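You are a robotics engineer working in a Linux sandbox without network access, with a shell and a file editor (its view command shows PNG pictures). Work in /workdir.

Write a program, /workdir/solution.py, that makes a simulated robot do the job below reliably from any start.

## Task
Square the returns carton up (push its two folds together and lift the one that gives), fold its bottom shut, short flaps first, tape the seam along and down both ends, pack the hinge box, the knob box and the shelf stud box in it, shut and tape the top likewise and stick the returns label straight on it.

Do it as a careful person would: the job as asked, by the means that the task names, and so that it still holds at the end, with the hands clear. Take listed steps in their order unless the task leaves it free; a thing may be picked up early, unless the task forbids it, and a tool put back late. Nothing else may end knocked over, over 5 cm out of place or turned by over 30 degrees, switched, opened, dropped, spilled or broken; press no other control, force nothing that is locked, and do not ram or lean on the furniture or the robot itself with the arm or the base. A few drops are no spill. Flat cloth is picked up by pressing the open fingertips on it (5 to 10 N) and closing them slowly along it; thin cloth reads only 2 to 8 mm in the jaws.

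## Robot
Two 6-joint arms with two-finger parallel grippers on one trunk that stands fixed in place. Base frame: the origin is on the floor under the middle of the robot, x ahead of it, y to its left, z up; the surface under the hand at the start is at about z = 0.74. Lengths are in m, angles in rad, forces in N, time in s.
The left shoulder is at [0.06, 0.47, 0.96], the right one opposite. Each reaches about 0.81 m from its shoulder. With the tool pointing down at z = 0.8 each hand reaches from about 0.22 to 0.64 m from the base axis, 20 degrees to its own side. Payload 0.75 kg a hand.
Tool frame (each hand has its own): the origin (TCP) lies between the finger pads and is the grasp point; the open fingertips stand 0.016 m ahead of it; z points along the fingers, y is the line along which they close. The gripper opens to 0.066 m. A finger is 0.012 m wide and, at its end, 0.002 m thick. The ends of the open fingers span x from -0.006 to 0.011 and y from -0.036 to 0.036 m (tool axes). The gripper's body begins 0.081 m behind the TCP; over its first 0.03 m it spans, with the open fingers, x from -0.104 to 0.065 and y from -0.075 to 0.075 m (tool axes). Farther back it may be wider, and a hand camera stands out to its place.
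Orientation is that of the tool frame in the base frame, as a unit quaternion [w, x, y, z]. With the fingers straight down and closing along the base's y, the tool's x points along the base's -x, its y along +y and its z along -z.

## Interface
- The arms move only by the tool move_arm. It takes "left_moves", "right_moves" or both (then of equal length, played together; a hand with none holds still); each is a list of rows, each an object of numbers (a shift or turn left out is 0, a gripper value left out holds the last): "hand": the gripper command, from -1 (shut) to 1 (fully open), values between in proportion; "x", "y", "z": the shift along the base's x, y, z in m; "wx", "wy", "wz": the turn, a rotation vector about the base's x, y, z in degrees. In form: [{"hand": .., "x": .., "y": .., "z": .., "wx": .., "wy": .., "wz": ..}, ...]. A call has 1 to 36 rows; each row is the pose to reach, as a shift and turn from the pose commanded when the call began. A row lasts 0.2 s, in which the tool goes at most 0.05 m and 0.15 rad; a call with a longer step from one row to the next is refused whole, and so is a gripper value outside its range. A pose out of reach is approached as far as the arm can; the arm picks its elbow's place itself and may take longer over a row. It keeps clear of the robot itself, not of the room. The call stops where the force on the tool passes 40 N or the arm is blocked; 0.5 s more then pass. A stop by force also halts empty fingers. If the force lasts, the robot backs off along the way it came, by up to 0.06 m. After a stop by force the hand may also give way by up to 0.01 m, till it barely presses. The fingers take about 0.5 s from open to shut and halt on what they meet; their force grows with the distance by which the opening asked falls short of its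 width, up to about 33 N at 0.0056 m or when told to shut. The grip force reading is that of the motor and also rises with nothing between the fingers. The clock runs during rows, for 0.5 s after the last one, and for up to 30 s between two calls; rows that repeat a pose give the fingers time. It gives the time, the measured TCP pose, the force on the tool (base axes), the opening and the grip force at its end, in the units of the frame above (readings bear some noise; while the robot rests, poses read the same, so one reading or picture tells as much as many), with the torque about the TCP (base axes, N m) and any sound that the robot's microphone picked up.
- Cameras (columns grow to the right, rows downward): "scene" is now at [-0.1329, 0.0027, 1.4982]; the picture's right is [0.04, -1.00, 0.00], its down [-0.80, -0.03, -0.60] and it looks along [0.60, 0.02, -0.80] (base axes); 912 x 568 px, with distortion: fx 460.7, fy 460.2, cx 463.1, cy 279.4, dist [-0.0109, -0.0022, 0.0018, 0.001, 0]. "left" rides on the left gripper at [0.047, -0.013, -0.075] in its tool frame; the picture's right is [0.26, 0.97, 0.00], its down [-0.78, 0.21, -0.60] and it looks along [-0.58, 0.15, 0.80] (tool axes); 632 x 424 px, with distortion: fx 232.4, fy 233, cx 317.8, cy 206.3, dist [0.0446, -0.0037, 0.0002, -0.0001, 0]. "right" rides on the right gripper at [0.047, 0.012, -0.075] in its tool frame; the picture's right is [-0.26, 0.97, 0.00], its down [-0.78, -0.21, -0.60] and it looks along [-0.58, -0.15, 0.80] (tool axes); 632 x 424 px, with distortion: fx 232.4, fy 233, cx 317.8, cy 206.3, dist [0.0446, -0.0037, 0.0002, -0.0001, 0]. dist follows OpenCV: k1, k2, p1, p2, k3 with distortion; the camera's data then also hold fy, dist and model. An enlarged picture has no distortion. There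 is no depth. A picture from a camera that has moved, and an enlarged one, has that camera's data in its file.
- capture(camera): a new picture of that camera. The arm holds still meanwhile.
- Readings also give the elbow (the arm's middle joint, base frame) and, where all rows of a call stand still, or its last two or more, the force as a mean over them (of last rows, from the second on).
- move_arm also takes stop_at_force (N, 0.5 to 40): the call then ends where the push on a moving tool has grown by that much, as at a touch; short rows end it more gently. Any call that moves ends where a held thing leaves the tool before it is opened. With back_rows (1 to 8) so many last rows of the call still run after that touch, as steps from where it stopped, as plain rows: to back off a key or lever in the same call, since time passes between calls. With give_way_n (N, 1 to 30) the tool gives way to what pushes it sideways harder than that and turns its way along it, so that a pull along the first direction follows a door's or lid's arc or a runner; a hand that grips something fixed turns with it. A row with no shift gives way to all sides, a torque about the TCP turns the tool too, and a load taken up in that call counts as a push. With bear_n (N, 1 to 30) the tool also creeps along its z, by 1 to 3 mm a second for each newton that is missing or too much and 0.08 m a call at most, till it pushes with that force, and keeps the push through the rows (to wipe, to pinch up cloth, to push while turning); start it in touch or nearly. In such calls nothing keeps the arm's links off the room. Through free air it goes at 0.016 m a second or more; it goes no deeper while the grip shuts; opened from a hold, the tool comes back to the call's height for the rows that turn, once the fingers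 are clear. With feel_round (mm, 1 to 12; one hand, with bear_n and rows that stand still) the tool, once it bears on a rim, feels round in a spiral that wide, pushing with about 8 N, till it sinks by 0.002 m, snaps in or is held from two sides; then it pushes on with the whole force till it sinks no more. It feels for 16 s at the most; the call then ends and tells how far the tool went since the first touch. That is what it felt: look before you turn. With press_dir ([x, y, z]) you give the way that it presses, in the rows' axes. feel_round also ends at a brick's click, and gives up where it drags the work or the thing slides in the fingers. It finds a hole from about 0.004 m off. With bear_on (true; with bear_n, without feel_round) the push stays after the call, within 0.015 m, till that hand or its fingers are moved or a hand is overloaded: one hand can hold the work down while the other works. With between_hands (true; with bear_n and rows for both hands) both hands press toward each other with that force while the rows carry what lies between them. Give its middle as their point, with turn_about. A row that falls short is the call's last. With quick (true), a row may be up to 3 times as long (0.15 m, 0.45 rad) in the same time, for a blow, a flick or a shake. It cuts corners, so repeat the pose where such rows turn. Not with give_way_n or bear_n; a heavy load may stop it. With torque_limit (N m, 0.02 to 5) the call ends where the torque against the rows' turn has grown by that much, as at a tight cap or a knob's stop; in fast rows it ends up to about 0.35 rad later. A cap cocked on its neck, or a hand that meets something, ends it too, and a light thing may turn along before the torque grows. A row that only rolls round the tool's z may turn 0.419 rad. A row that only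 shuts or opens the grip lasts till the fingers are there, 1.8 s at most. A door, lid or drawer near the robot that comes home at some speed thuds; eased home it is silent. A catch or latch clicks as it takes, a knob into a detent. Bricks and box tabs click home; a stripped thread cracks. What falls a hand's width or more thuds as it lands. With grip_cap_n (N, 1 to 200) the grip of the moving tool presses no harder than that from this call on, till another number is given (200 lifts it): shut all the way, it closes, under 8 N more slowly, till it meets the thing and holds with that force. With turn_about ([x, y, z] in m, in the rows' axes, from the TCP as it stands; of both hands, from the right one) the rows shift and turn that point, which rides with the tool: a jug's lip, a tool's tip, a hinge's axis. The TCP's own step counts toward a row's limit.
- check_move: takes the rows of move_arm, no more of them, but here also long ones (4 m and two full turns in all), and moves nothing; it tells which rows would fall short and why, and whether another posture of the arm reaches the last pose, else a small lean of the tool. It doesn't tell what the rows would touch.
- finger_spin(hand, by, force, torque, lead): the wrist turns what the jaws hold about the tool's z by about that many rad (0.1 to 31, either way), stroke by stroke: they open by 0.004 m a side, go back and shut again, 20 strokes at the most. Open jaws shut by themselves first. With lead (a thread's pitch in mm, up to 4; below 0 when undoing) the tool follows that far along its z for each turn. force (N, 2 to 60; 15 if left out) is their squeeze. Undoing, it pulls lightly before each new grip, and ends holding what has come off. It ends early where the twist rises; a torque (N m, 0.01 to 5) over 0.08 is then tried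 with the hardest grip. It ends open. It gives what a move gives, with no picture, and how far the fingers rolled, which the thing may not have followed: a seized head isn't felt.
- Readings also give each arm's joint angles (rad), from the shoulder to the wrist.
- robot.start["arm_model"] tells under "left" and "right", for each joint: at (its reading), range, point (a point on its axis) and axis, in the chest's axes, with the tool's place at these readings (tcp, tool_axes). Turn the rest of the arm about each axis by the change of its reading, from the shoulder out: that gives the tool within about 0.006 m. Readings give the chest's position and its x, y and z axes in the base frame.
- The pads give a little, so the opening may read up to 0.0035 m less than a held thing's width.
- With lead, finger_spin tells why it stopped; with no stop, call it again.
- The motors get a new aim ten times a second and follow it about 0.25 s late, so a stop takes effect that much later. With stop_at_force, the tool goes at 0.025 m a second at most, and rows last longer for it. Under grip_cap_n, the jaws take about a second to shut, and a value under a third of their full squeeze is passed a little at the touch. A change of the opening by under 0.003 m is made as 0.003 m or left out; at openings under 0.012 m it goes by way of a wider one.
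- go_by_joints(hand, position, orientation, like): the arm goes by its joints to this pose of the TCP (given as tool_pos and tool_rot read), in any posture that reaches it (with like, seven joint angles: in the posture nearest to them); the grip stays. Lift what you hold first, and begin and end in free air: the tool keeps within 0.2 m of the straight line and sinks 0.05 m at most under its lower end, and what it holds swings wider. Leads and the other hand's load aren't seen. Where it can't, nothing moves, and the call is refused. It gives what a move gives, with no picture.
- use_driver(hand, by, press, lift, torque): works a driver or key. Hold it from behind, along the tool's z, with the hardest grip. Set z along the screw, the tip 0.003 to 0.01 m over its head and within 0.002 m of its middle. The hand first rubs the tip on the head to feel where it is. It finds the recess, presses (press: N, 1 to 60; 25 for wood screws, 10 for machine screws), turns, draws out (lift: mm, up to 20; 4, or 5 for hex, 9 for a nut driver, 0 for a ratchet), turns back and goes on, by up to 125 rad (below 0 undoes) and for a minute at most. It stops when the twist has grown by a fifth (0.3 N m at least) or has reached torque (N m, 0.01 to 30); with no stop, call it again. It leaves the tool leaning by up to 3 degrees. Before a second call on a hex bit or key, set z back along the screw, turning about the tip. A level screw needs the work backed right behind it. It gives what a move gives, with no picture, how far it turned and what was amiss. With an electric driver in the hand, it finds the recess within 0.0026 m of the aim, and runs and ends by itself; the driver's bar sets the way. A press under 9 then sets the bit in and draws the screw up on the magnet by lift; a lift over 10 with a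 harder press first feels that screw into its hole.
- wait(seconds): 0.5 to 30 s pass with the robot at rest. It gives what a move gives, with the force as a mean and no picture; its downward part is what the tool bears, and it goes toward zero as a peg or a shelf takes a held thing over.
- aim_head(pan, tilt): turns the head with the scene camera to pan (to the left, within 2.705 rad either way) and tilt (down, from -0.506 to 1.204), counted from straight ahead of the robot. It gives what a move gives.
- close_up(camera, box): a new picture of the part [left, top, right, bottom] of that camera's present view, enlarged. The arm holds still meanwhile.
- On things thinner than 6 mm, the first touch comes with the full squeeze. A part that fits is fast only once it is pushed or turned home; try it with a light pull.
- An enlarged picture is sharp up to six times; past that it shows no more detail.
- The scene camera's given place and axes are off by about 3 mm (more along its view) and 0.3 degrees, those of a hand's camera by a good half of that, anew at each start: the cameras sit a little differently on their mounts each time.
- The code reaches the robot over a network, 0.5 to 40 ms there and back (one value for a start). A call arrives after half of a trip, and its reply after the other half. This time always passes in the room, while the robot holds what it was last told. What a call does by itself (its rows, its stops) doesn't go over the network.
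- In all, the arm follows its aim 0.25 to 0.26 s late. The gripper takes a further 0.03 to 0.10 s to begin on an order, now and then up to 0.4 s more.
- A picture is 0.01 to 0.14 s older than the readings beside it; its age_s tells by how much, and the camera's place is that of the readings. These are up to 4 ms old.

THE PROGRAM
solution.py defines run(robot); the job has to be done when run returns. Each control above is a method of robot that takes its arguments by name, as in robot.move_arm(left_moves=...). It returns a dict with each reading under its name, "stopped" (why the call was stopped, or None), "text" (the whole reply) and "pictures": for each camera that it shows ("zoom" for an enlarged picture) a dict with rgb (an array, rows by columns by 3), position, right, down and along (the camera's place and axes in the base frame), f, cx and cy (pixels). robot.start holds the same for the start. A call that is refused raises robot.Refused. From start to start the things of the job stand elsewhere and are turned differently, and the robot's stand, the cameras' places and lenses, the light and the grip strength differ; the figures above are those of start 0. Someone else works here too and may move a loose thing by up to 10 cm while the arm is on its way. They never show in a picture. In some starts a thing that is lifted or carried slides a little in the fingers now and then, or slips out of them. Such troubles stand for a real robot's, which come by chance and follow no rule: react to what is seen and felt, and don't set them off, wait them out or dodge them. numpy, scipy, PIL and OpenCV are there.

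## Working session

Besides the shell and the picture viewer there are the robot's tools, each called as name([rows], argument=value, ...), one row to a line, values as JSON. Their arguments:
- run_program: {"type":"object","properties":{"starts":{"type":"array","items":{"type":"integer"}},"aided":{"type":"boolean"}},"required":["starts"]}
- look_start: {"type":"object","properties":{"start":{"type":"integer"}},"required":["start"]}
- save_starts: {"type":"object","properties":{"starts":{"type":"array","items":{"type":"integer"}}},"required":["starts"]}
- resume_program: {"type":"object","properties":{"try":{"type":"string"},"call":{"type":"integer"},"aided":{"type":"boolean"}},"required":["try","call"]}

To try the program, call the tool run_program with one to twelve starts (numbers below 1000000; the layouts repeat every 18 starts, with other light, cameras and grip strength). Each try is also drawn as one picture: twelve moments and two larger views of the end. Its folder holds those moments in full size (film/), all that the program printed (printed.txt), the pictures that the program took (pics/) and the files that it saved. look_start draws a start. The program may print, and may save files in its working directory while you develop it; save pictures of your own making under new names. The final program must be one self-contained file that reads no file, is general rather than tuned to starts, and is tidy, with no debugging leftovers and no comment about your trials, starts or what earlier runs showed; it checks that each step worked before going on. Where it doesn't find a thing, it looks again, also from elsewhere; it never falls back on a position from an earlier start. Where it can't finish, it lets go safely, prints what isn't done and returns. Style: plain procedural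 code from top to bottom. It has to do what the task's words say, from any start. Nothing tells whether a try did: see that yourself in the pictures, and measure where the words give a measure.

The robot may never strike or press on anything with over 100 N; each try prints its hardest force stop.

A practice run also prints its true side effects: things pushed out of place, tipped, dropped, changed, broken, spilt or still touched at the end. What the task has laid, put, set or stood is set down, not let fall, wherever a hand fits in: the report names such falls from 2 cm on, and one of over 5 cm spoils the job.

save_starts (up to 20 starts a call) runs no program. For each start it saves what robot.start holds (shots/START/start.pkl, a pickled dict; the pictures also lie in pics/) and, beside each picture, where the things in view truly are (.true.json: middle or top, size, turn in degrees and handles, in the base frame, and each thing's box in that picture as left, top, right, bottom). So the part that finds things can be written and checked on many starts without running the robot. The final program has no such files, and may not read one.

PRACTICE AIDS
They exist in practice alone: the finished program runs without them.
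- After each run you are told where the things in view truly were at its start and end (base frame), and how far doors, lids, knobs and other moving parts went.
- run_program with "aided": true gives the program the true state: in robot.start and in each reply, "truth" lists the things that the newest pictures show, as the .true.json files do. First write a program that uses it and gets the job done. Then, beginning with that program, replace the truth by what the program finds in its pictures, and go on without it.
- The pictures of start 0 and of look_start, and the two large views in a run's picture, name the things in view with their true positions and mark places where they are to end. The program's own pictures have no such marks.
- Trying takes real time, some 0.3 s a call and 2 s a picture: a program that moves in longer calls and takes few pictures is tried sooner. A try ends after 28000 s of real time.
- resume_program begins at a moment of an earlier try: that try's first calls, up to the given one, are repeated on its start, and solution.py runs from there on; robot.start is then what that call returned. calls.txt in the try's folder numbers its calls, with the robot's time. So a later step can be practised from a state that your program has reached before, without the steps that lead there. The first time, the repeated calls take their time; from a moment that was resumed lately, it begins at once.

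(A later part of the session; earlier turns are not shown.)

```bash
cd /workdir && cat src/g_bottom.py src/h_tape.py src/i_tape.py src/j_pack.py src/k_label.py src/z_run.py
```

```text
# ------------------------------------------------- squaring and the bottom

def drag_flat(goal, goal_yaw):
    """Slides the flat carton with a fingertip of each hand, or of the right alone if the left cannot reach."""
    F, yaw = S['carton']
    blocks, ways = obstacles('carton'), {}
    for hand in HANDS:
        options = [[dragging(hand, F + (goal - F) * k * FLAT - heading(yaw + (goal_yaw - yaw) * k) * along * SIDE[hand]
                             + Z * 0.008, lean) for k in np.linspace(0, 1, 4)]
                   for lean in (20, 35, 50, 62) for along in (0.11, 0.15, 0.06)]
        room, best = easiest(hand, options, blocks)
        if room > 0.003:
            ways[hand] = options[best]
    if len(ways) < 2:
        hand = 'left' if 'left' in ways else 'right'
        options = [[dragging(hand, F + (goal - F) * k * FLAT + Z * 0.008, lean) for k in (0, 0.8)] for lean in (20, 35, 50, 62)]
        ways = {hand: options[easiest(hand, options, blocks)[1]]}
    travel(**{hand: shifted(way[0], Z * 0.025) for hand, way in ways.items()})
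    require(press(list(ways), -Z, 0.011), 'the fingertips have not met the flat carton')
    move(**{hand: [shifted(pose, aim(hand)[0] - way[0][0]) for pose in way[1:]] for hand, way in ways.items()}, speed=0.06)
    nudge(list(ways), Z * 0.05)
    S['carton'] = at_height(goal, TABLE), goal_yaw if len(ways) == 2 else yaw


def place_flat():
    F, yaw = see_flat()
    goal, goal_yaw, best = choose(to_square, (-90, -80, -100), F, obstacles('carton'))
    for _ in range(5):
        if suits(to_square, F, yaw, best) and abs(yaw + 90) < 18:
            return
        drag_flat(goal, goal_yaw)
        F, yaw = see_flat()


def fold_span():
    """How far the fingertips of the two hands are apart."""
    tips = [p + R @ TIP for p, R, _ in map(measured, HANDS)]
    return np.linalg.norm(tips[0] - tips[1])


def close_in(u):
    """From a touch on the table, the fingertips skim it until the folds hold them back; pressed down they would stick."""
    floor = {hand: measured(hand)[0][2] for hand in HANDS}
    nudge(HANDS, Z * 0.005)
    for _ in range(24):
        steps = {}
        for hand in HANDS:
            inward, height = u * SIDE[hand], measured(hand)[0][2] - floor[hand]
            push = lag(hand) @ inward
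            if push < 0.013 or height < 0.0005:
                steps[hand] = aim(hand, inward * 0.004 * (push < 0.013) + Z * (0.0018 - height))
        if not steps:
            return
        move(**steps, speed=0.03)


def push_folds():
    """Pushes the two folds together and lifts the right one, until the carton opens into a tube."""
    place_flat()
    F, yaw = S['carton']
    u = heading(yaw)
    travel(*[shifted(pose, Z * 0.028) for pose in at_folds(F, yaw, 0.016)])
    require(press(HANDS, -Z, 0.005), 'the fingertips have not met the table')
    close_in(u)
    move(right=aim('right', Z * 0.085 - u * 0.016), speed=0.06)
    span = fold_span()
    for _ in range(20):
        forces = [vec(*S['reading'][hand + '_contact_force']) for hand in HANDS]
        relief = (forces[0] - u * (forces[0] @ u) - Z * 7) * 0.0003
        if fold_span() < span - 0.01 or not move(aim('left', u * 0.002 + relief), aim('right', Z * 0.001 - u * 0.004),
                                                 speed=0.012):
            break
    move(aim('left', (0.008 - lag('left') @ u) * u), aim('right', (-0.012 - lag('right') @ u) * u), speed=0.05)
    (left, R, _), (right, _, _) = measured('left'), measured('right')
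    F = at_height(left + R @ TIP + u * 0.185, TABLE)
    F += heading(yaw + 90) * ((right - left) @ heading(yaw + 90))
    S['trim']['left'] = S['command']['left'][0] - at_folds(F, yaw, 0)[0][0], S['trim']['left'][1]
    S['trim']['right'] = -u * 0.008, S['trim']['right'][1]
    require(move_both([at_folds(F, yaw, 0, skew) for skew in (42, 55, 70, 80, 88)], speed=0.05), 'the folds do not give')
    call('wait', seconds=20)
    move(aim('left', Z * 0.05 - u * 0.04), [at_folds(F, yaw, 0.005, skew)[1] for skew in (70, 55)]
         + [at_folds(F, yaw, 0.04, 45)[1]], speed=0.08)
    S['carton'] = F, yaw
    require(see_lying(48) > 28, 'the carton has stayed flat')


def see_lying(skew):
    return see_carton(lambda x, y, yaw, skew: lying_panels(*(vec(x, y, 0) + heading(yaw) * 0.075 * (cos(skew) - 1))[:2], yaw, skew),
                      TABLE, (skew,), (10,))[0]


def stand_up():
    """Lifts the lying tube by its upper bottom flap and stands it on its top flaps."""
    stand_clear(['left'])
    skew = see_lying(48)
    F, yaw = S['carton']
    O = choose(to_stand, [-90], F, obstacles('carton'))[0] + BOTTOM
    hinge = upper_hinge(F, yaw, skew)
    pinch = on_flap(hinge, yaw, 45, 0.8)
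    over_edge = hinge - heading(yaw + 90) * 0.058 + Z * 0.004, pinch[1], 0.8
    travel(right=shifted(over_edge, -0.045 * pinch[1][:, 2] - heading(yaw + 90) * 0.01))
    move(right=over_edge, speed=0.08)
    move(right=[on_flap(hinge, yaw, 20, -1)[:1] + (pinch[1], -1)] + [gripping(pinch, -1)] * 4, speed=0.04, grip_cap_n=20)
    way = standing_up(O, skew)
    half = (pinch[0] + way[0][0]) / 2 + Z * 0.01, part_turn(pinch[1], way[0][1], 0.5), -1
    require(move(right=[half] + way, speed=0.08), 'the tube has caught on something')
    grip(['right'], 0.3)
    move(right=raised('right', aim('right'), 0.05))
    S['carton'], S['skew'] = (O, -90), skew
    stand_clear(['right'])


def make_square():
    """Pinches both short flaps and bends the walls past square, by more than they spring back.

    The tube is left a shade over square: from there it cannot sag back under the push on its flaps.
    """
    spring, rest = 60, 93
    skew, bends = see_tube(S['skew'])
    goal, _, best = choose(to_fold_short, [-90], S['carton'][0], obstacles('carton'))
    for _ in range(6):
        O, yaw = S['carton']
        if abs(skew - rest - 0.5) < 3 and suits(to_fold_short, O, yaw, best):
            return
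        pair = short_flap_pinch(O, yaw, skew, 12, 0.5, bends)
        travel(*[shifted(pose, Z * 0.048) for pose in pair])
        move_both([pair], speed=0.08)
        landed = min(lag(hand)[2] for hand in HANDS) < -0.02
        if not landed:
            grip(HANDS, -1)
        held = not landed and min(opening(hand) for hand in HANDS) > 0.001
        if held:
            bend = lambda *angles: move_both([short_flap_pinch(goal + BOTTOM + Z * 0.005, -90, angle, 3, -1)
                                              for angle in angles], speed=0.1)
            if skew < rest - 2.5:
                require(bend((skew + 90) / 2, 90, 90 + spring / 2, 90 + spring), 'the walls do not give')
                call('wait', seconds=15)
                bend(90 + spring / 2)
                spring = min(spring + 6, 70)
            bend(rest)
            nudge(HANDS, -Z * 0.007)
            S['carton'], skew = (goal + BOTTOM, -90), rest
        grip(HANDS, 0.3)
        move(*[raised(hand, aim(hand), 0.05) for hand in HANDS])
        stand_clear()
        skew, bends = see_tube(skew)
    require(abs(skew - 90) < 7, 'the carton does not stay square')


def lay_short_flaps():
    """Lays the short bottom flaps down with open fingers, which keep the loose tube square meanwhile."""
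    O, yaw = S['carton']
    folds = first_folds(O, yaw)
    travel(*[shifted(pose, Z * 0.04) for pose in folds[0]])
    require(move_both(folds, speed=0.07), 'the short flaps do not give')
    call('wait', seconds=5)
    move_both([folding(O, heading(yaw), 0.11, *stage) for stage in ((100, 0.04, 38), (70, 0.045, 38), (35, 0.06, 38),
                                                                    (-10, 0.08, 38))], speed=0.1)
    S['flaps'] = 0, 70


def sink_short_flaps():
    """Bends the short bottom flaps far in and holds them, so that they spring back no higher than level."""
    folds = deep_folds(*see_standing())
    travel(*[shifted(pose, Z * 0.03) for pose in folds[0]])
    require(move_both(folds, speed=0.06), 'the short flaps do not give')
    call('wait', seconds=20)
    move_both([folds[3], folds[1], [shifted(pose, Z * 0.04) for pose in folds[0]]], speed=0.1)
    S['flaps'] = 0, 90


# ------------------------------------------------------ turning and shutting

def stroke(by, over, goal):
    """Squeezes the carton between two fingertips, slides it to over, turns it there and slides it to goal."""
    O, yaw = S['carton']
    shut = min(S['flaps']) >= 90
    normal = max((yaw + 90 * k for k in range(-8, 9) if 35 < yaw + 90 * k < 145),
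                 key=lambda a: abs(np.clip(a + by, min(a, 42), max(a, 138)) - a) - 0.01 * abs(a - 90))
    part = np.clip(normal + by, min(normal, 42), max(normal, 138)) - normal
    goal = goal if abs(part - by) < 1 else over
    squeeze = -0.009 if shut else -0.006
    stages = ([(O, 0, squeeze)] + [(over, part * k, squeeze) for k in np.linspace(0, 1, 2 + int(abs(part) / 12))]
              + [(goal, part, squeeze), (goal, part, 0.025)])
    travel(*turning(O, yaw, normal, 0.022, shut))
    require(move_both([turning(at_height(place, O[2]), yaw + a, normal + a, gap, shut) for place, a, gap in stages],
                      speed=0.08), 'the carton does not slide')
    S['carton'] = at_height(goal, O[2]), yaw + part


def arrange(needs, yaws, extra=0):
    """Slides and turns the standing carton until it suits a step; extra turns it end for end on the way."""
    O, yaw = see_standing()
    blocks = obstacles('carton')
    over = choose(to_turn(O[2], min(S['flaps']) >= 90), [0], O, blocks)[0]
    goal, goal_yaw, best = choose(needs, yaws, O, blocks)
    goal_yaw += extra + 180 * np.floor((yaw - goal_yaw + 100) / 180)
    for _ in range(8):
        if abs(goal_yaw - yaw) < (25 if len(yaws) > 1 else 6) and suits(needs, O, wrap(yaw, 180), best):
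            break
        stroke(goal_yaw - yaw, over if abs(goal_yaw - yaw) > 30 else (O + goal) / 2, goal)
        halfway = (yaw + S['carton'][1]) / 2
        O, yaw = see_standing()
        yaw = halfway + wrap(yaw - halfway, 180)
        S['carton'] = O, yaw
    require(abs(goal_yaw - yaw) < 30, 'the carton does not turn')
    S['carton'] = O, wrap(yaw, 180)
    return S['carton']


def spread_flaps():
    """Bends the long flaps outward, so that the hands can reach into the carton from its sides."""
    O, yaw = see_standing()
    spreads = spreading(O, yaw)
    travel(*spreads[0])
    require(move_both(spreads[1:], speed=0.08), 'the long flaps do not spread')
    call('wait', seconds=2)
    move_both([beside(O, yaw, 0.13, 0.07, 35), beside(O, yaw, 0.15, 0.14, 40)], speed=0.12)
    S['flaps'] = -62, S['flaps'][1]


def fold_short():
    """Bends the short flaps far in and holds them, so that they spring back no higher than level."""
    O, yaw = see_standing()
    folds = short_folds(O, yaw)
    travel(*[shifted(pose, Z * 0.045) for pose in folds[0]])
    require(move_both(folds, speed=0.07), 'the short flaps do not give')
    call('wait', seconds=20)
    move_both([folds[-3], folds[-5], [shifted(pose, Z * 0.05) for pose in folds[-6]]], speed=0.1)
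    S['flaps'] = S['flaps'][0], 90


def over_lid(hand):
    """How high the lower edge of the fingertips is over the shut carton."""
    p, R, _ = measured(hand)
    return (p + R @ TIP_EDGE - lid(S['carton'][0]))[2]


def hold_seam():
    """With both long flaps under the hands, the left takes them over and the right leaves."""
    O, yaw = S['carton']
    S['trim']['left'] = S['trim']['left'][0] * Z * 0.5, S['trim']['left'][1]
    move(left=[on_lid(O, yaw, -0.06, 0.022, 0.006, 'left', 0), holding_seam(O, yaw, 0.016)],
         right=aim('right', heading(yaw) * 0.05), speed=0.05)
    move(left=holding_seam(O, yaw, -0.018), speed=0.05)
    move(right=aim('right', Z * 0.06 - heading(yaw + 90) * 0.05))
    S['flaps'], S['busy']['left'] = (90, 90), 'seam'


def fold_long():
    O, yaw = see_standing()
    folds = long_folds(O, yaw)
    travel(*folds[0])
    require(bear_through(folds[1:], 0.055), 'the long flaps jam')
    require(max(map(over_lid, HANDS)) < 0.012, 'the long flaps have not come down')
    hold_seam()
    see_standing()


# ---------------------------------------------------------------- the tape

def gun_way(gun):
    """The way of rolling this gun upright that suits the right arm."""
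    ways = [rolling_up(gun, swerve) for swerve in (-30, -45, -15, -60, 0)]
    return ways[easiest('right', ways, obstacles('gun'))[1]]


def carry_gun(poses, **options):
    require(move(right=poses, **options) and opening('right') > 0.01, 'the tape gun has slipped or caught')


def take_gun():
    gun = see_gun()
    way = gun_way(gun)
    travel(right=gripping(shifted(way[0], Z * 0.07), 0.4))
    move(right=gripping(way[0], 0.4), speed=0.07)
    require(lag('right')[2] > -0.018, 'a finger has landed on the tape gun')
    settle(['right'])
    grip(['right'], -1)
    require(0.011 < opening('right') < 0.024, 'the fingers have missed the handle of the tape gun')
    S['busy']['right'], S['load']['right'] = 'tape gun', gun_load()
    del S['blocks']['gun']
    carry_gun(way[1:], spin=24)


def put_gun_back():
    S['gun in hand'] = GUN_AS_TAKEN
    way = gun_way(S['gun home'])
    travel(right=way[-1])
    carry_gun([shifted(pose, Z * 0.002) for pose in way[-2::-1]], speed=0.08, spin=24)
    grip(['right'], 0.4)
    S['busy']['right'], S['load']['right'] = None, ()
    nudge(['right'], Z * 0.08)
    stand_clear(['right'])
    see_gun()


def roller_point():
    p, R, _ = measured('right')
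    return p + R @ roller_in_hand()


def sight_gun(touching=False):
    """Measures from the head how the gun hangs in the hand; with the roller on the lid its distance is known too."""
    p, R, _ = measured('right')
    offset, in_hand = gun_in_hand()
    picture = look_close(p + R @ offset, 0.36)
    found = find_hanging_gun(picture, p + R @ offset, R @ in_hand)
    require(found, 'the tape gun is not in the hand')
    middle, hangs = found
    if touching:
        roller = middle + hangs @ ROLLER
        middle = middle + on_level(picture, project(picture, roller), lid(S['carton'][0])[2] + 0.012) - roller
    S['gun in hand'] = R.T @ (middle - p), R.T @ hangs
    S['load']['right'] = gun_load()


def hover(along, above):
    carry_gun(taping(*S['carton'], along, above), speed=0.1)
    settle(['right'])


def feel_lid():
    """Brings the roller over the seam and lets it touch the lid, to learn where it really is."""
    travel(right=taping(*S['carton'], 0.07, 0.055))
    sight_gun()
    hover(0.07, 0.035)
    require(press(['right'], -Z, 0.01), 'the roller has not met the lid')
    sight_gun(touching=True)
    hover(0.07, 0.04)


def roll_tape(way, spots):
    """Rolls the roller, pressed on along way, through spots (along the seam, over the lid) and steers it as it goes."""
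    O, yaw = S['carton']
    u, n = heading(yaw), heading(yaw + 90)
    path, depth = np.cross(way, n), lag('right') @ way
    for along, above in spots:
        for _ in range(20):
            miss = lid(O) + u * along + Z * above - roller_point()
            lacking = depth - lag('right') @ way
            if abs(miss @ path) < 0.004 and abs(miss @ n) < 0.007 and lacking < 0.003:
                break
            if miss @ way < -0.03 or max(abs(lag('right') @ n), abs(lag('right') @ path - path[2] * GUN_SAG)) > 0.055:
                return
            carry_gun(aim('right', way * np.clip(lacking, -0.004, 0.008) + n * 0.6 * (miss @ n)
                          + path * np.clip(miss @ path, -0.012, 0.012)), speed=0.05)


def tape_wall():
    """Presses the roller on the far wall just under its edge, as hard as the grip can bear, and rolls it down."""
    O, yaw = S['carton']
    u, n = heading(yaw), heading(yaw + 90)
    carry_gun(taping(O, yaw, 0.1, 0.05), speed=0.1)
    sight_gun()
    carry_gun([taping(O, yaw, 0.145, above, 105) for above in (0.04, -0.002)], speed=0.1)
    settle(['right'])
    for down, push, steps in ((0.012, 0.012, 6), (0.036, 0.003, 8)):
        for _ in range(steps):
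            miss = lid(O) - Z * down - roller_point()
            hard = S['reading']['right_ft_torque'] @ n < -0.7
            if hard if down < 0.02 else miss[2] > -0.004:
                break
            carry_gun(aim('right', -u * push * (not hard) + n * 0.6 * (miss @ n) + Z * np.clip(0.7 * miss[2], -0.012, 0.004)),
                      speed=0.05)
    carry_gun([taping(O, yaw, *spot) for spot in ((0.15, -0.036, 105), (0.15, 0.06, 95), (0.08, 0.08, 95))], speed=0.1)


def tape_top(first, last):
    hover(first, 0.033)
    require(press(['right'], -Z, 0.015), 'the roller has not met the lid')
    roll_tape(-Z, [(first, 0.012), (last, 0.012)])
    carry_gun(aim('right', Z * 0.075 + heading(S['carton'][1]) * 0.03), speed=0.1)


def tape_gaps():
    """Looks at the seam: the places along its top that lack tape, and whether the near wall has its tape."""
    O, yaw = see_standing()
    return find_tape(look_close(lid(O), 0.26), O, yaw)


def tape_half(gaps, wall):
    """Tapes the gaps in the far half of the seam and, if asked, the far wall, while the left hand holds the carton."""
    take_gun()
    for _ in range(3):
        if gaps:
            feel_lid()
            tape_top(max(gaps) + 0.002, min(gaps) - 0.018)
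            O, yaw = S['carton']
            carry_gun(shifted(taping(O, yaw, 0.1, 0.07), -heading(yaw + 90) * 0.08))
            gaps = [along for along in tape_gaps()[0] if along > 0]
    if wall:
        if S['gun in hand'] is GUN_AS_TAKEN:
            feel_lid()
        tape_wall()
    put_gun_back()
    require(len(gaps) < 3, 'the tape does not take')


def tape_seam():
    """Tapes the far half, turns the carton end for end and goes on so, until both ends have been seen taped."""
    far_wall, gaps = False, [0.011, 0.099]
    for _ in range(8):
        if gaps or not far_wall:
            if not S['busy']['left']:
                travel(left=holding_seam(*S['carton'], 0.025))
                require(press(['left'], -Z, 0.018), 'the left hand has missed the carton')
                S['busy']['left'] = 'seam'
            persist(tape_half, gaps, not far_wall, hands=['right'])
            let_go(['left'])
        stand_clear()
        gaps, near_wall = tape_gaps()
        if far_wall and near_wall and not gaps:
            return
        arrange(to_tape(S['carton'][0][2]), SEAM_YAWS, -180)
        far_wall, gaps = near_wall, [-along for along in gaps if along < 0]
    raise RuntimeError('the tape has gaps')


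# ---------------------------------------------------------------- packing

def turn_over():
    """Lifts the carton between the hands, rolls it upright and sets it down where it is to be packed."""
    goal, goal_yaw, _ = choose(to_pack, SEAM_YAWS, S['carton'][0], obstacles('carton'))
    O, yaw = arrange(to_lift, [goal_yaw])
    goal = goal + TOP
    travel(*rolling_over(O, yaw, 180, 0.03, -15))
    require(move_both([rolling_over(O, yaw, 180, -0.014, -15)], speed=0.04), 'the hands have caught on the carton')
    way = flipping(O, goal, yaw, -0.014)
    require(move_both(way[1:-1], speed=0.08, spin=29) and move_both(way[-1:], speed=0.04), 'the carton has caught on something')
    move_both([rolling_over(goal + Z * 0.008, yaw, 0, 0.03, 27), rolling_over(goal + Z * 0.16, yaw, 0, 0.05, 40)], speed=0.08)
    S['carton'], S['flaps'] = (goal, yaw), (0, 0)


def pack_box(name, along, above):
    centre, yaw = see_box(name)
    _, way, lean = box_grasp('left', name, centre, yaw, obstacles(name))
    take_box('left', name, way, lean)
    O, yaw = see_standing()
    travel(left=in_carton(O, yaw, 0, 0.125))
    move(left=[in_carton(O, yaw, 0, 0.05 + above / 2), in_carton(O, yaw, along, 0.05 + above / 2)], speed=0.08)
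    set_down('left', in_carton(O, yaw, along, above))
    move(left=[in_carton(O, yaw, along, 0.06), in_carton(O, yaw, 0, 0.13)], speed=0.12)


# --------------------------------------------------------------- the label

def take_label(deeper):
    """Pinches the label's free end and peels it off its feeder; gives the hand's heading against the label's."""
    label = see_label()
    options = [(pitch, swerve) for swerve in (0, -20, 20) for pitch in (25, 35, 45)]
    ways = [[at_feeder(label, along + deeper, above, *option) for along, above in (
        (-0.025, 0.008), (0.016, -0.002), (-0.004, 0.028), (-0.034, 0.1))] for option in options]
    best = easiest('left', ways, obstacles('feeder'))[1]
    way = ways[best]
    travel(left=way[0])
    move(left=way[1], speed=0.05)
    settle(['left'])
    grip(['left'], -1)
    require(opening('left') < 0.004, 'the fingers have caught the feeder')
    S['busy']['left'], S['load']['left'] = 'label', [vec(x, 0, z) for x in (-0.04, 0.04) for z in (0.02, 0.1)]
    move(left=[gripping(pose, -1) for pose in way[2:]], speed=0.05)
    return options[best][1]


def stick_label(swerve):
    """Holds the label over the lid, aligns it by sight, sticks its far end down, lets go and smooths it on."""
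    O, yaw = S['carton']
    u, n, spot = heading(yaw), heading(yaw + 90), label_spot(O, yaw)
    travel(left=holding_label(spot - u * 0.055 + Z * 0.085, yaw + swerve, 20, -1))
    for _ in range(2):
        p, R, _ = aim('left')
        found = find_held_label(look_close(measured('left')[0] + u * 0.05, 0.24), measured('left')[0], yaw)
        require(found, 'the label is not in the hand')
        end, aslant = found[0], turn(Z, yaw - found[1])
        move(left=(at_height(spot - u * LABEL_LONG / 2, end[2]) + aslant @ (p - end), aslant @ R, None), speed=0.08)
    nudge(['left'], -Z * 0.074, speed=0.05)
    travel(right=dabbing(spot + u * 0.04 + Z * 0.03, yaw))
    require(press(['right'], -Z, 0.012), 'the fingertip has missed the label')
    grip(['left'], -0.6)
    p, R, _ = aim('left')
    move(left=[(p + (Z * 0.003 - u * 0.014) * k, turn(n, 5 * k) @ R, None) for k in (1, 2, 3)], speed=0.04)
    S['busy']['left'], S['load']['left'] = None, ()
    nudge(['left'], Z * 0.06, speed=0.06)
    stand_clear(['left'])
    for along in (0.02, 0, -0.02, -0.043):
        nudge(['right'], Z * 0.035)
        move(right=dabbing(spot + u * along + Z * 0.022, yaw))
        press(['right'], -Z, 0.012)
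    nudge(['right'], Z * 0.06)
    stand_clear(['right'])


# ------------------------------------------------------------------ the job

def let_go(hands=HANDS):
    """Lays down what the hands still hold, opens them and brings them to rest."""
    call('wait', seconds=1.5)
    for hand in hands:
        held = S['busy'][hand]
        try:
            if held == 'tape gun' and opening(hand) > 0.01:
                put_gun_back()
            elif held in BOXES and opening(hand) > 0.022:
                travel(**{hand: shifted(S['taken at'], Z * 0.05)}, exact=False)
                set_down(hand, S['taken at'])
        except RuntimeError:
            press([hand], -Z, 0.006, 0.3)
        S['busy'][hand], S['load'][hand] = None, ()
        grip([hand], max(jaws(opening(hand) + 0.02), 0))
        move(**{hand: raised(hand, aim(hand), 0.06)})
    stand_clear(hands)


def persist(action, *arguments, hands=HANDS):
    """Runs an action that starts from what it sees; after trouble, lets go and runs it anew, three times in all."""
    for _ in range(2):
        try:
            return action(*arguments)
        except RuntimeError as trouble:
            print('Trying again, because', trouble)
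            let_go(hands)
    return action(*arguments)


def square_up():
    persist(push_folds)
    persist(stand_up)
    persist(make_square)


def shut_bottom():
    if S['flaps'][1] < 70:
        lay_short_flaps()
    else:
        arrange(to_fold_short, [-90])
    sink_short_flaps()
    arrange(to_shut(BOTTOM_UP), SEAM_YAWS)
    fold_long()


def pack():
    turn_over()
    persist(spread_flaps)
    for name, along, above in PACKING:
        persist(pack_box, name, along, above)


def shut_top():
    fold_short()
    fold_long()


def label():
    arrange(to_label, SEAM_YAWS)
    stick_label(take_label(0))


def run(robot):
    start_up(robot)
    steps = [('finding the things', lambda: persist(survey)), ('clearing the table', clear_boxes),
             ('squaring the carton up', square_up), ('folding its bottom shut', lambda: persist(shut_bottom)),
             ('taping its bottom', tape_seam), ('packing the boxes', pack),
             ('folding its top shut', lambda: persist(shut_top)), ('taping its top', tape_seam), ('labelling it', label)]
    try:
        while steps:
            steps[0][1]()
            del steps[0]
        print('The carton is packed, taped and labelled.')
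    except RuntimeError as trouble:
        print('Stopped, because %s. Not done: %s.' % (trouble, ', '.join(what for what, _ in steps)))
        try:
            let_go()
        except RuntimeError as trouble:
            print('The hands are not at rest, because', trouble)
```

```bash
cd /workdir && cat dev/harness.py; cat dev/hc1.py dev/hc3.py dev/hc5.py; ls runs | tail -8; cat o.sh
```

```text
# ---- development harness ----
import pickle as _pk, base64 as _b64, zlib as _zl, time as _tm, traceback as _tb
np.set_printoptions(precision=3, suppress=True, linewidth=200)
T = {}; _LOG = {}; _PICS = []; V = {'n': _BASE, 'verbose': 0, 'keep': 0}
class _Spy:
    def __init__(s, robot): s._r = robot; s.start = robot.start; s.Refused = robot.Refused
    def __getattr__(s, name):
        f = getattr(s._r, name)
        def g(**kw):
            r = f(**kw); V['n'] += 1; V['last'] = r
            if 'truth' in r:
                T.clear(); T.update({t['name']: t for t in r['truth']}); old = V.setdefault('all', {})
                for k, t in T.items():
                    if k in old and 'centre' in t and ('box' in k or 'gun' in k or 'feeder' in k or k == 'returns carton') and 'left_tool_pos' in r:
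                        d = vec(*t['centre']) - old[k]['centre']; near = min(np.linalg.norm(vec(*r[h + '_tool_pos']) - old[k]['centre']) for h in HANDS)
                        if np.linalg.norm(d) > 0.012 and abs(d[2]) < 0.004 and not any(S.get('busy', {}).values()) and (k != 'returns carton' or near > 0.2) and V.get('seen', {}).get(k, 0) > V['n'] - 8 and not ('box' in k and V.get('packed')):
                            print('   MOVED #%d' % V['n'], k, np.round(d * 1000), '%.0f' % wrap(t['yaw'] - old[k]['yaw']), 'hand %.2f' % near)
                    V.setdefault('seen', {})[k] = V['n']
                old.update(T)
            if name in ('capture', 'close_up') and V['keep']:
                _PICS.append((V['n'], {k: (cv2.imencode('.jpg', v, [1, 97])[1] if k == 'rgb' else v) for k, v in list(r['pictures'].values())[0].items()}, dict(T), {k: v for k, v in S.items() if k in ('carton', 'flaps', 'scene wood', 'left wood', 'right wood', 'gun in hand', 'command', 'trim', 'near edge', 'left edge')}, {k: v for k, v in S['reading'].items() if k not in ('pictures', 'truth')}))
            if r.get('sound') and 'none' not in str(r['sound']).lower(): print('   SOUND #%d' % V['n'], r['sound'])
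            if name == 'move_arm':
                if r['stopped']: print('   STOP #%d' % V['n'], r['stopped'])
                for line in r['text'].split('\n'):
                    if 'short by' in line: print('   SHORT #%d' % V['n'], line[:260])
                if V['verbose']: S['reading'] = r; V['show'] = 1
            return r
        return g
def hands(tag=''):
    r = S['reading']; s = '   %s #%d' % (tag, V['n'])
    for h in HANDS: s += ' %s%s lag%s F%s o%.0f' % (h[0], measured(h)[0], np.round(lag(h) * 1000).astype(int), np.round(r[h + '_contact_force']).astype(int), opening(h) * 1000)
    print(s)
def true_carton():
    c = T.get('returns carton'); w = [(k, T['returns carton %s wall' % k]) for k in ('left', 'right', 'back') if 'returns carton %s wall' % k in T]
    if not c or not w: return None
    th = 180 - w[0][1]['now'] if w[0][0] == 'back' else w[0][1]['now']
    u = heading(c['yaw']); t = unit(-vec(*w[0][1]['axis'])); u = unit(u - t * (u @ t)); n = np.cross(u, t)
    return vec(*c['centre']) + 0.00175 * n + 0.075 * (cos(th) * u + sin(th) * n), bearing(u), t, th
def cs():
    c = true_carton()
    s = 'O%s y%.1f t%s th%.1f ' % (c[0], c[1], np.round(c[2], 1), c[3]) if c else ' '.join('w%.1f' % f['now'] for k, f in T.items() if 'left wall' in k) + ' '
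    for k, f in sorted(T.items()):
        if 'flap' in k and abs(f['now']) > 3: s += '%s=%.0f ' % (''.join(w[0] for w in k.split()[2:4]), f['now'])
    return s
def mark(tag=''):
    d = {k: v for k, v in S.items() if k != 'robot' and not k.endswith(' view')}
    d['reading'] = {k: v for k, v in S['reading'].items() if k not in ('pictures', 'truth')}
    if 'scene view' in S: d['scene view'] = {k: (v.shape if k == 'rgb' else v) for k, v in S['scene view'].items() if k == 'rgb' or np.size(v) < 10}
    _LOG[V['n']] = _pk.dumps(d); print('MARK %d %s t=%.0f real=%.0f %s' % (V['n'], tag, S['reading']['t'], _tm.time() - V['t0'], cs()))
def _after(name, report):
    if name not in globals(): return
    f = globals()[name]
    def g(*a, **k):
        r = f(*a, **k)
        try: report(r, *a, **k)
        except Exception as e: print('   (monitor %s: %r)' % (name, e))
        return r
    g.__name__ = name; globals()[name] = g
def _err(name, c, yaw, off=0):
    t = T.get(name)
    return '%s %.0f' % (c[:2], yaw) + (' err %s %.1f' % (np.round((c[:2] - t['centre'][:2]) * 1000), wrap(yaw - t['yaw'] - off, 180)) if t else ' no truth')
def _carton_report(r, *a, **k):
    c = true_carton(); O, yaw = S['carton']
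    print('   carton #%d %s %.1f %s m%.2f' % (V['n'], O[:2], yaw, np.round(r), V.get('match', 0)), 'err %s %.1f' % (np.round((O - c[0])[:2] * 1000), wrap(yaw - c[1], 180)) if c else '', cs().split(']')[-1])
def _move_report(r, *a, **k):
    if V.pop('show', 0): hands(cs().split(']')[-1] if V['verbose'] > 1 else '')
    for h in HANDS:
        q = S['reading'][h + '_joint angles']
        if (q[5] < -0.05) != V.get('back' + h, False): V['back' + h] = q[5] < -0.05; print('   wrist', h, 'bent back' if q[5] < -0.05 else 'usual', '#%d' % V['n'])
_after('move', _move_report)
_after('find_carton', lambda r, *a, **k: V.update(match=r[1]))
_after('see_carton', _carton_report)
_after('see_box', lambda r, name: print('   %s #%d' % (name, V['n']), _err(name, *r)))
_after('see_label', lambda r: print('   label', _err('returns label', *r, 90)))
_after('see_gun', lambda r: print('   gun', _err('blue tape gun', vec(*r[:2]), r[2]), r[3]))
_after('choose', lambda r, needs, *a: V.get('quiet') or print('   choose', needs.__qualname__.split('.')[0], r[0][:2], r[1], '%.0f' % (r[2] * 1000)))
_after('take_box', lambda r, hand, name, way, lean: (hands('took %s %.0f %d' % (name, bearing(way), lean)), name in T and print('      box-tip', np.round(measured(hand)[1].T @ (T[name]['centre'] - measured(hand)[0] - measured(hand)[1] @ TIP) * 1000), T[name]['tilt'])))
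_after('find_tape', lambda r, *a: print('   tape #%d' % V['n'], ''.join('.' if any(abs(g - a) < 0.001 for g in r[0]) else '#' for a in np.linspace(-0.099, 0.099, 10)), 'near wall', r[1]))
def _gun_report(r, *a, **k):
    o, ih = gun_in_hand(); d = np.degrees(turn_between(np.diag([-1.0, 1, -1]), ih)); print('   sight #%d roller' % V['n'], np.round((roller_in_hand() - vec(-0.1855, -0.033, -0.007)) * 1000), 'turn', np.round(d))
_after('sight_gun', _gun_report)
def roller(tag=''):
    O, yaw = S['carton']; B = turn(Z, yaw); print('   %s #%d roller %s lag %s F%s o%.0f' % (tag, V['n'], np.round((roller_point() - lid(O)) @ B * 1000), np.round(lag('right') @ B * 1000), np.round(S['reading']['right_contact_force'] @ B), opening('right') * 1000))
def true_gun():
    from scipy.optimize import least_squares
    g = T['blue tape gun']; c = vec(*g['centre']); d = c - g['handles'][0]; R0 = measured('right')[1] @ gun_in_hand()[1]
    def f(v):
        R = Rotation.from_rotvec(v).as_matrix() @ R0
        return np.r_[(R @ vec(0.093, 0.0175, 0) - d) / 0.0007, (np.degrees(np.arccos(R[2, 2])) - g['tilt']) / 0.4, wrap(bearing(R[:, 0]) - g['yaw']) / 0.4 * np.hypot(R[0, 0], R[1, 0]), v * 8]
    R = Rotation.from_rotvec(least_squares(f, vec(.01, .01, .01)).x).as_matrix() @ R0
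    return c + R @ ROLLER, R
def truly(tag=''):
    c = true_carton(); s = ''
    if c and 'blue tape gun' in T:
        B = turn(Z, wrap(c[1], 180)); P, R = true_gun(); s = 'TRUE %s t%.0f sw%.0f' % (np.round((P - lid(c[0])) @ B * 1000), np.degrees(np.arctan2(-R[2, 0], (R[:, 0] @ B)[0])), np.degrees(np.arcsin((R[:, 0] @ B)[1]))) + ' C%s %.0f' % (np.round((c[0] - S['carton'][0]) @ B * 1000)[:2], wrap(c[1] - S['carton'][1], 180))
    O, yaw = S['carton']; B = turn(Z, yaw)
    print('   %s #%d %s lag%s F%s M%.2f o%.1f %s' % (tag, V['n'], np.round((roller_point() - lid(O)) @ B * 1000).astype(int), np.round(lag('right') @ B * 1000).astype(int), np.round(S['reading']['right_contact_force'] @ B).astype(int), S['reading']['right_ft_torque'] @ B[:, 1], opening('right') * 1000, s))
_after('carry_gun', lambda r, *a, **k: V.get('roll') and truly())
_after('roll_tape', lambda r, *a, **k: roller('rolled'))
_after('tape_wall', lambda r: print('   wall done'))
_after('fold_short', lambda r: V.update(packed=1))
def _label_report(r, *a):
    t = T.get('returns label'); print('   held label #%d' % V['n'], r and (r[0], round(r[1], 1)), t and (vec(*t['centre']), t['yaw'] + 90, t.get('tilt')))
_after('find_held_label', _label_report)
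_plan = plan_work
def plan_work(): V['quiet'] = 1; _plan(); V['quiet'] = 0
for _n in _TRACE.split(): _after(_n, lambda r, *a, _n=_n, **k: mark(_n))
def blank(): call('close_up', camera='scene', box=[0, 0, 64, 40])
def peek(size=0.4, point=None): look_close(S['carton'][0] + Z * 0.03 if point is None else point, size)
_run = run
def run(robot):
    import sys
    spy = _Spy(robot); V['t0'] = _tm.time(); out = sys.stdout; sys.stdout = open('log.txt', 'w', buffering=1)
    try:
        if not _STATE and not _PLAN: V['keep'] = V['roll'] = 1; return _run(spy)
        if _STATE:
            S.update(_pk.loads(_zl.decompress(_b64.b64decode(_STATE)))); S['robot'] = spy
            if 'wood' in S: S['scene wood'] = S.pop('wood')
            S['scene view']['rgb'] = np.zeros(S['scene view']['rgb'], np.uint8)
        else: start_up(spy)
        exec(_PLAN, globals())
    except Exception: print(''.join(_tb.format_exc().splitlines(True)[-9:])); hands('at error'); mark('error')
    finally:
        _pk.dump(_LOG, open('states.pkl', 'wb'))
        if _PICS: _pk.dump(_PICS, open('pics.pkl', 'wb'))
        sys.stdout.close(); sys.stdout = out; lines = open('log.txt').read().split('\n')
        print('\n'.join(l[:150] for l in lines if l.startswith(('Try', 'Stop', 'The', '   STOP', '   MOVED')) or 'Error' in l)[-700:])
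        blank()
import pickle,sys
exec(''.join(open('/workdir/src/'+f).read() for f in ('a_base.py','b_vision.py')))
np.set_printoptions(precision=3,suppress=True,linewidth=190)
def load(run):
    P=pickle.load(open(run+'/pics.pkl','rb'))
    for n,pic,T,s,r in P:
        pic['rgb']=cv2.imdecode(pic['rgb'],1)
        for k in ('position','right','down','along'): pic[k]=np.asarray(pic[k],float)
    return P
def ortho(pic,x0,x1,y0,y1,step=0.001,z=TABLE):
    g=np.stack(np.meshgrid(np.arange(x1,x0,-step),np.arange(y1,y0,-step),z,indexing='ij'),-1)[:,:,0]
    return sample(pic,pic['rgb'],g),g
if __name__=='__main__':
    P=load('runs/099_start4')
    print([(n,round(p['f'])) for n,p,*_ in P][:30])
    a=[p for n,p,*_ in P if n==17][0]; b=[p for n,p,*_ in P if n==21][0]
    out=[]
    for p in (a,b):
        o,_=ortho(p,0.28,0.62,-0.1,0.32,0.0007); g=np.log(o.mean(2)+4); hp=cv2.GaussianBlur(g,(0,0),1)-cv2.GaussianBlur(g,(0,0),8)
        out.append(np.hstack([o[...,::-1],np.dstack([np.clip(128+hp*2000,0,255)]*3)]))
    cv2.imwrite('m.png',np.vstack(out))
exec(open('/workdir/dev/hc2.py').read().split(chr(10)+'if __name__')[0])
from scipy.optimize import least_squares
TIPS=np.array([(0.001,0.0338,0.015),(0.001,-0.0338,0.015)])
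END=np.array([(x*w,y,z) for w,z,ys in ((0.003,0.016,(0.033,0.0348)),(0.0145,-0.02,(0.033,0.0465))) for x in (-1,1) for y in ys])
def tips_in(z,p,R,wood):
    dark=np.clip((wood[0]-log_colour(z)[...,0]-0.5)/0.55,0,1).astype(np.float32); out=[]
    for sg in (1,-1):
        P=p+R@(TIPS[0]*[1,sg,1]); a=project(z,P); mm=z['f']/((P-z['position'])@z['along'])/1000
        sil=draw(z,[p+(END*[1,sg,1])@R.T])>0
        yy,xx=np.mgrid[:sil.shape[0],:sil.shape[1]]; disc=np.hypot(xx-a[0],yy-a[1])<11*mm
        band=morph(sil,cv2.MORPH_DILATE,int(5*mm)|1)&~sil&disc; inner=sil&disc
        t=(inner/inner.sum()-band/band.sum()).astype(np.float32); r=int(15*mm); m=int(22*mm); c=a.astype(int)
        t=np.pad(t,r)[c[1]:c[1]+2*r,c[0]:c[0]+2*r]; win=np.pad(dark,r+m)[c[1]:c[1]+2*(r+m),c[0]:c[0]+2*(r+m)]
        if t.shape!=(2*r,2*r) or win.shape!=(2*(r+m),)*2: out.append(None); continue
        sc=cv2.matchTemplate(win,t,cv2.TM_CCORR); _,best,_,loc=cv2.minMaxLoc(sc)
        out.append((a+vec(*loc)-m,mm,best) if best>0.62 else None)
    return out
def data(run):
    D={'left':[],'right':[]}
    for i,(hand,z,h,r,s) in enumerate(shots(run)):
        p,R=pose_of(r,hand)
        for t,f in zip(TIPS,tips_in(z,p,R,s['scene wood'])):
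            if f: D[hand].append(dict(i=i%26,t=t,p=p,R=R,q=joints(hand,p,R)[0],px=f[0],mm=f[1],sc=f[2],cam={k:z[k] for k in ('position','right','down','along','f','cx','cy')},rq=r[hand+'_joint angles']))
    return D
if __name__=='__main__':
    A={k:data('runs/100_start%d'%k) for k in (1,2,4)}; pickle.dump(A,open('dev/tips.pkl','wb'))
    for k,D in A.items():
        for hand in HANDS:
            print(k,hand,' '.join('%d:%.0f,%.0f'%(d['i'],*((d['px']-project(d['cam'],d['p']+d['R']@d['t']))/d['mm'])) for d in D[hand]))
            print('   scores',np.percentile([d['sc'] for d in D[hand]],[10,50,90]),len(D[hand]))
exec(open('/workdir/dev/hc4.py').read().split(chr(10)+'if __name__')[0])
def cam_fix(c,v):
    M=np.column_stack([c['right'],c['down'],c['along']]); M2=M@Rotation.from_rotvec(np.radians(v[3:])).as_matrix()
    return dict(c,position=c['position']+M@v[:3]*0.001,right=M2[:,0],down=M2[:,1],along=M2[:,2])
def true_tip(hand,d,dq):
    dq=np.radians(dq); dq=np.r_[dq[0],dq[1],dq[1]+dq[2],dq[3:]]
    p,R=tool_poses(hand,np.array([d['q'],d['q']+dq])); return d['p']+p[1]-p[0]+R[1]@d['t']
def res(DD,v):
    return np.array([(d['px']-project(cam_fix(d['cam'],v[:6]),true_tip(hand,d,v[6+6*i:12+6*i])))/d['mm'] for i,hand in enumerate(HANDS) for d in DD[hand]])
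def solve(DD,sp=0.4):
    SIG=np.r_[3,3,7,0.3,0.3,0.3,[sp,sp,sp,2,2,3]*2]
    def f(v):
        r=res(DD,v)/1.5; n=np.linalg.norm(r,axis=1,keepdims=True); return np.r_[(r/np.sqrt(1+n/2)).ravel(),v/SIG]
    return least_squares(f,np.zeros(18),x_scale=SIG,diff_step=1e-3,max_nfev=12).x if 0 else least_squares(f,np.zeros(18),x_scale=SIG,max_nfev=12).x
if __name__=='__main__':
  for k,DD in A.items():
    P=load('runs/100_start%d'%k); S.update(P[-1][3])
    for sp in (0.2,0.7):
        v=solve(DD,sp); e=np.linalg.norm(res(DD,v),axis=1); print(k,sp,'med %.1f p90 %.1f'%(np.median(e),np.percentile(e,90)),np.round(v,1))
        s=''
        for n,pic,T,st,r in P:
            if n<16 and pic['f']>1000:
                p=sort_colours(cam_fix(pic,v[:6]),S['scene wood'])
                for name in BOXES:
                    f=find_box(p,name)
                    if f and name in T and np.linalg.norm(project(p,f[0])-vec(p['cx'],p['cy']))<60: s+=' %s %s'%(name[:4],np.round((f[0]-T[name]['centre'])[:2]*1000))
                g=n<9 and find_gun(p)
                if g and 'blue tape gun' in T: s+=' gun %s'%np.round((vec(*g[:2])-T['blue tape gun']['centre'][:2])*1000)
        print('    ',s)
098_start0
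099_start0
099_start1
099_start2
099_start4
100_start1
100_start2
100_start4
#!/bin/bash
# o.sh [n] : printed.txt of the newest run(s)
cd /workdir; r=$(ls runs | tail -1 | cut -d_ -f1); for d in runs/${1:-$r}_*; do echo "== $d"; grep -vE "${SKIP:-^$}" $(ls $d/log.txt $d/printed.txt 2>/dev/null | head -1) | cut -c1-${W:-190} | tail -${N:-70}; done
```

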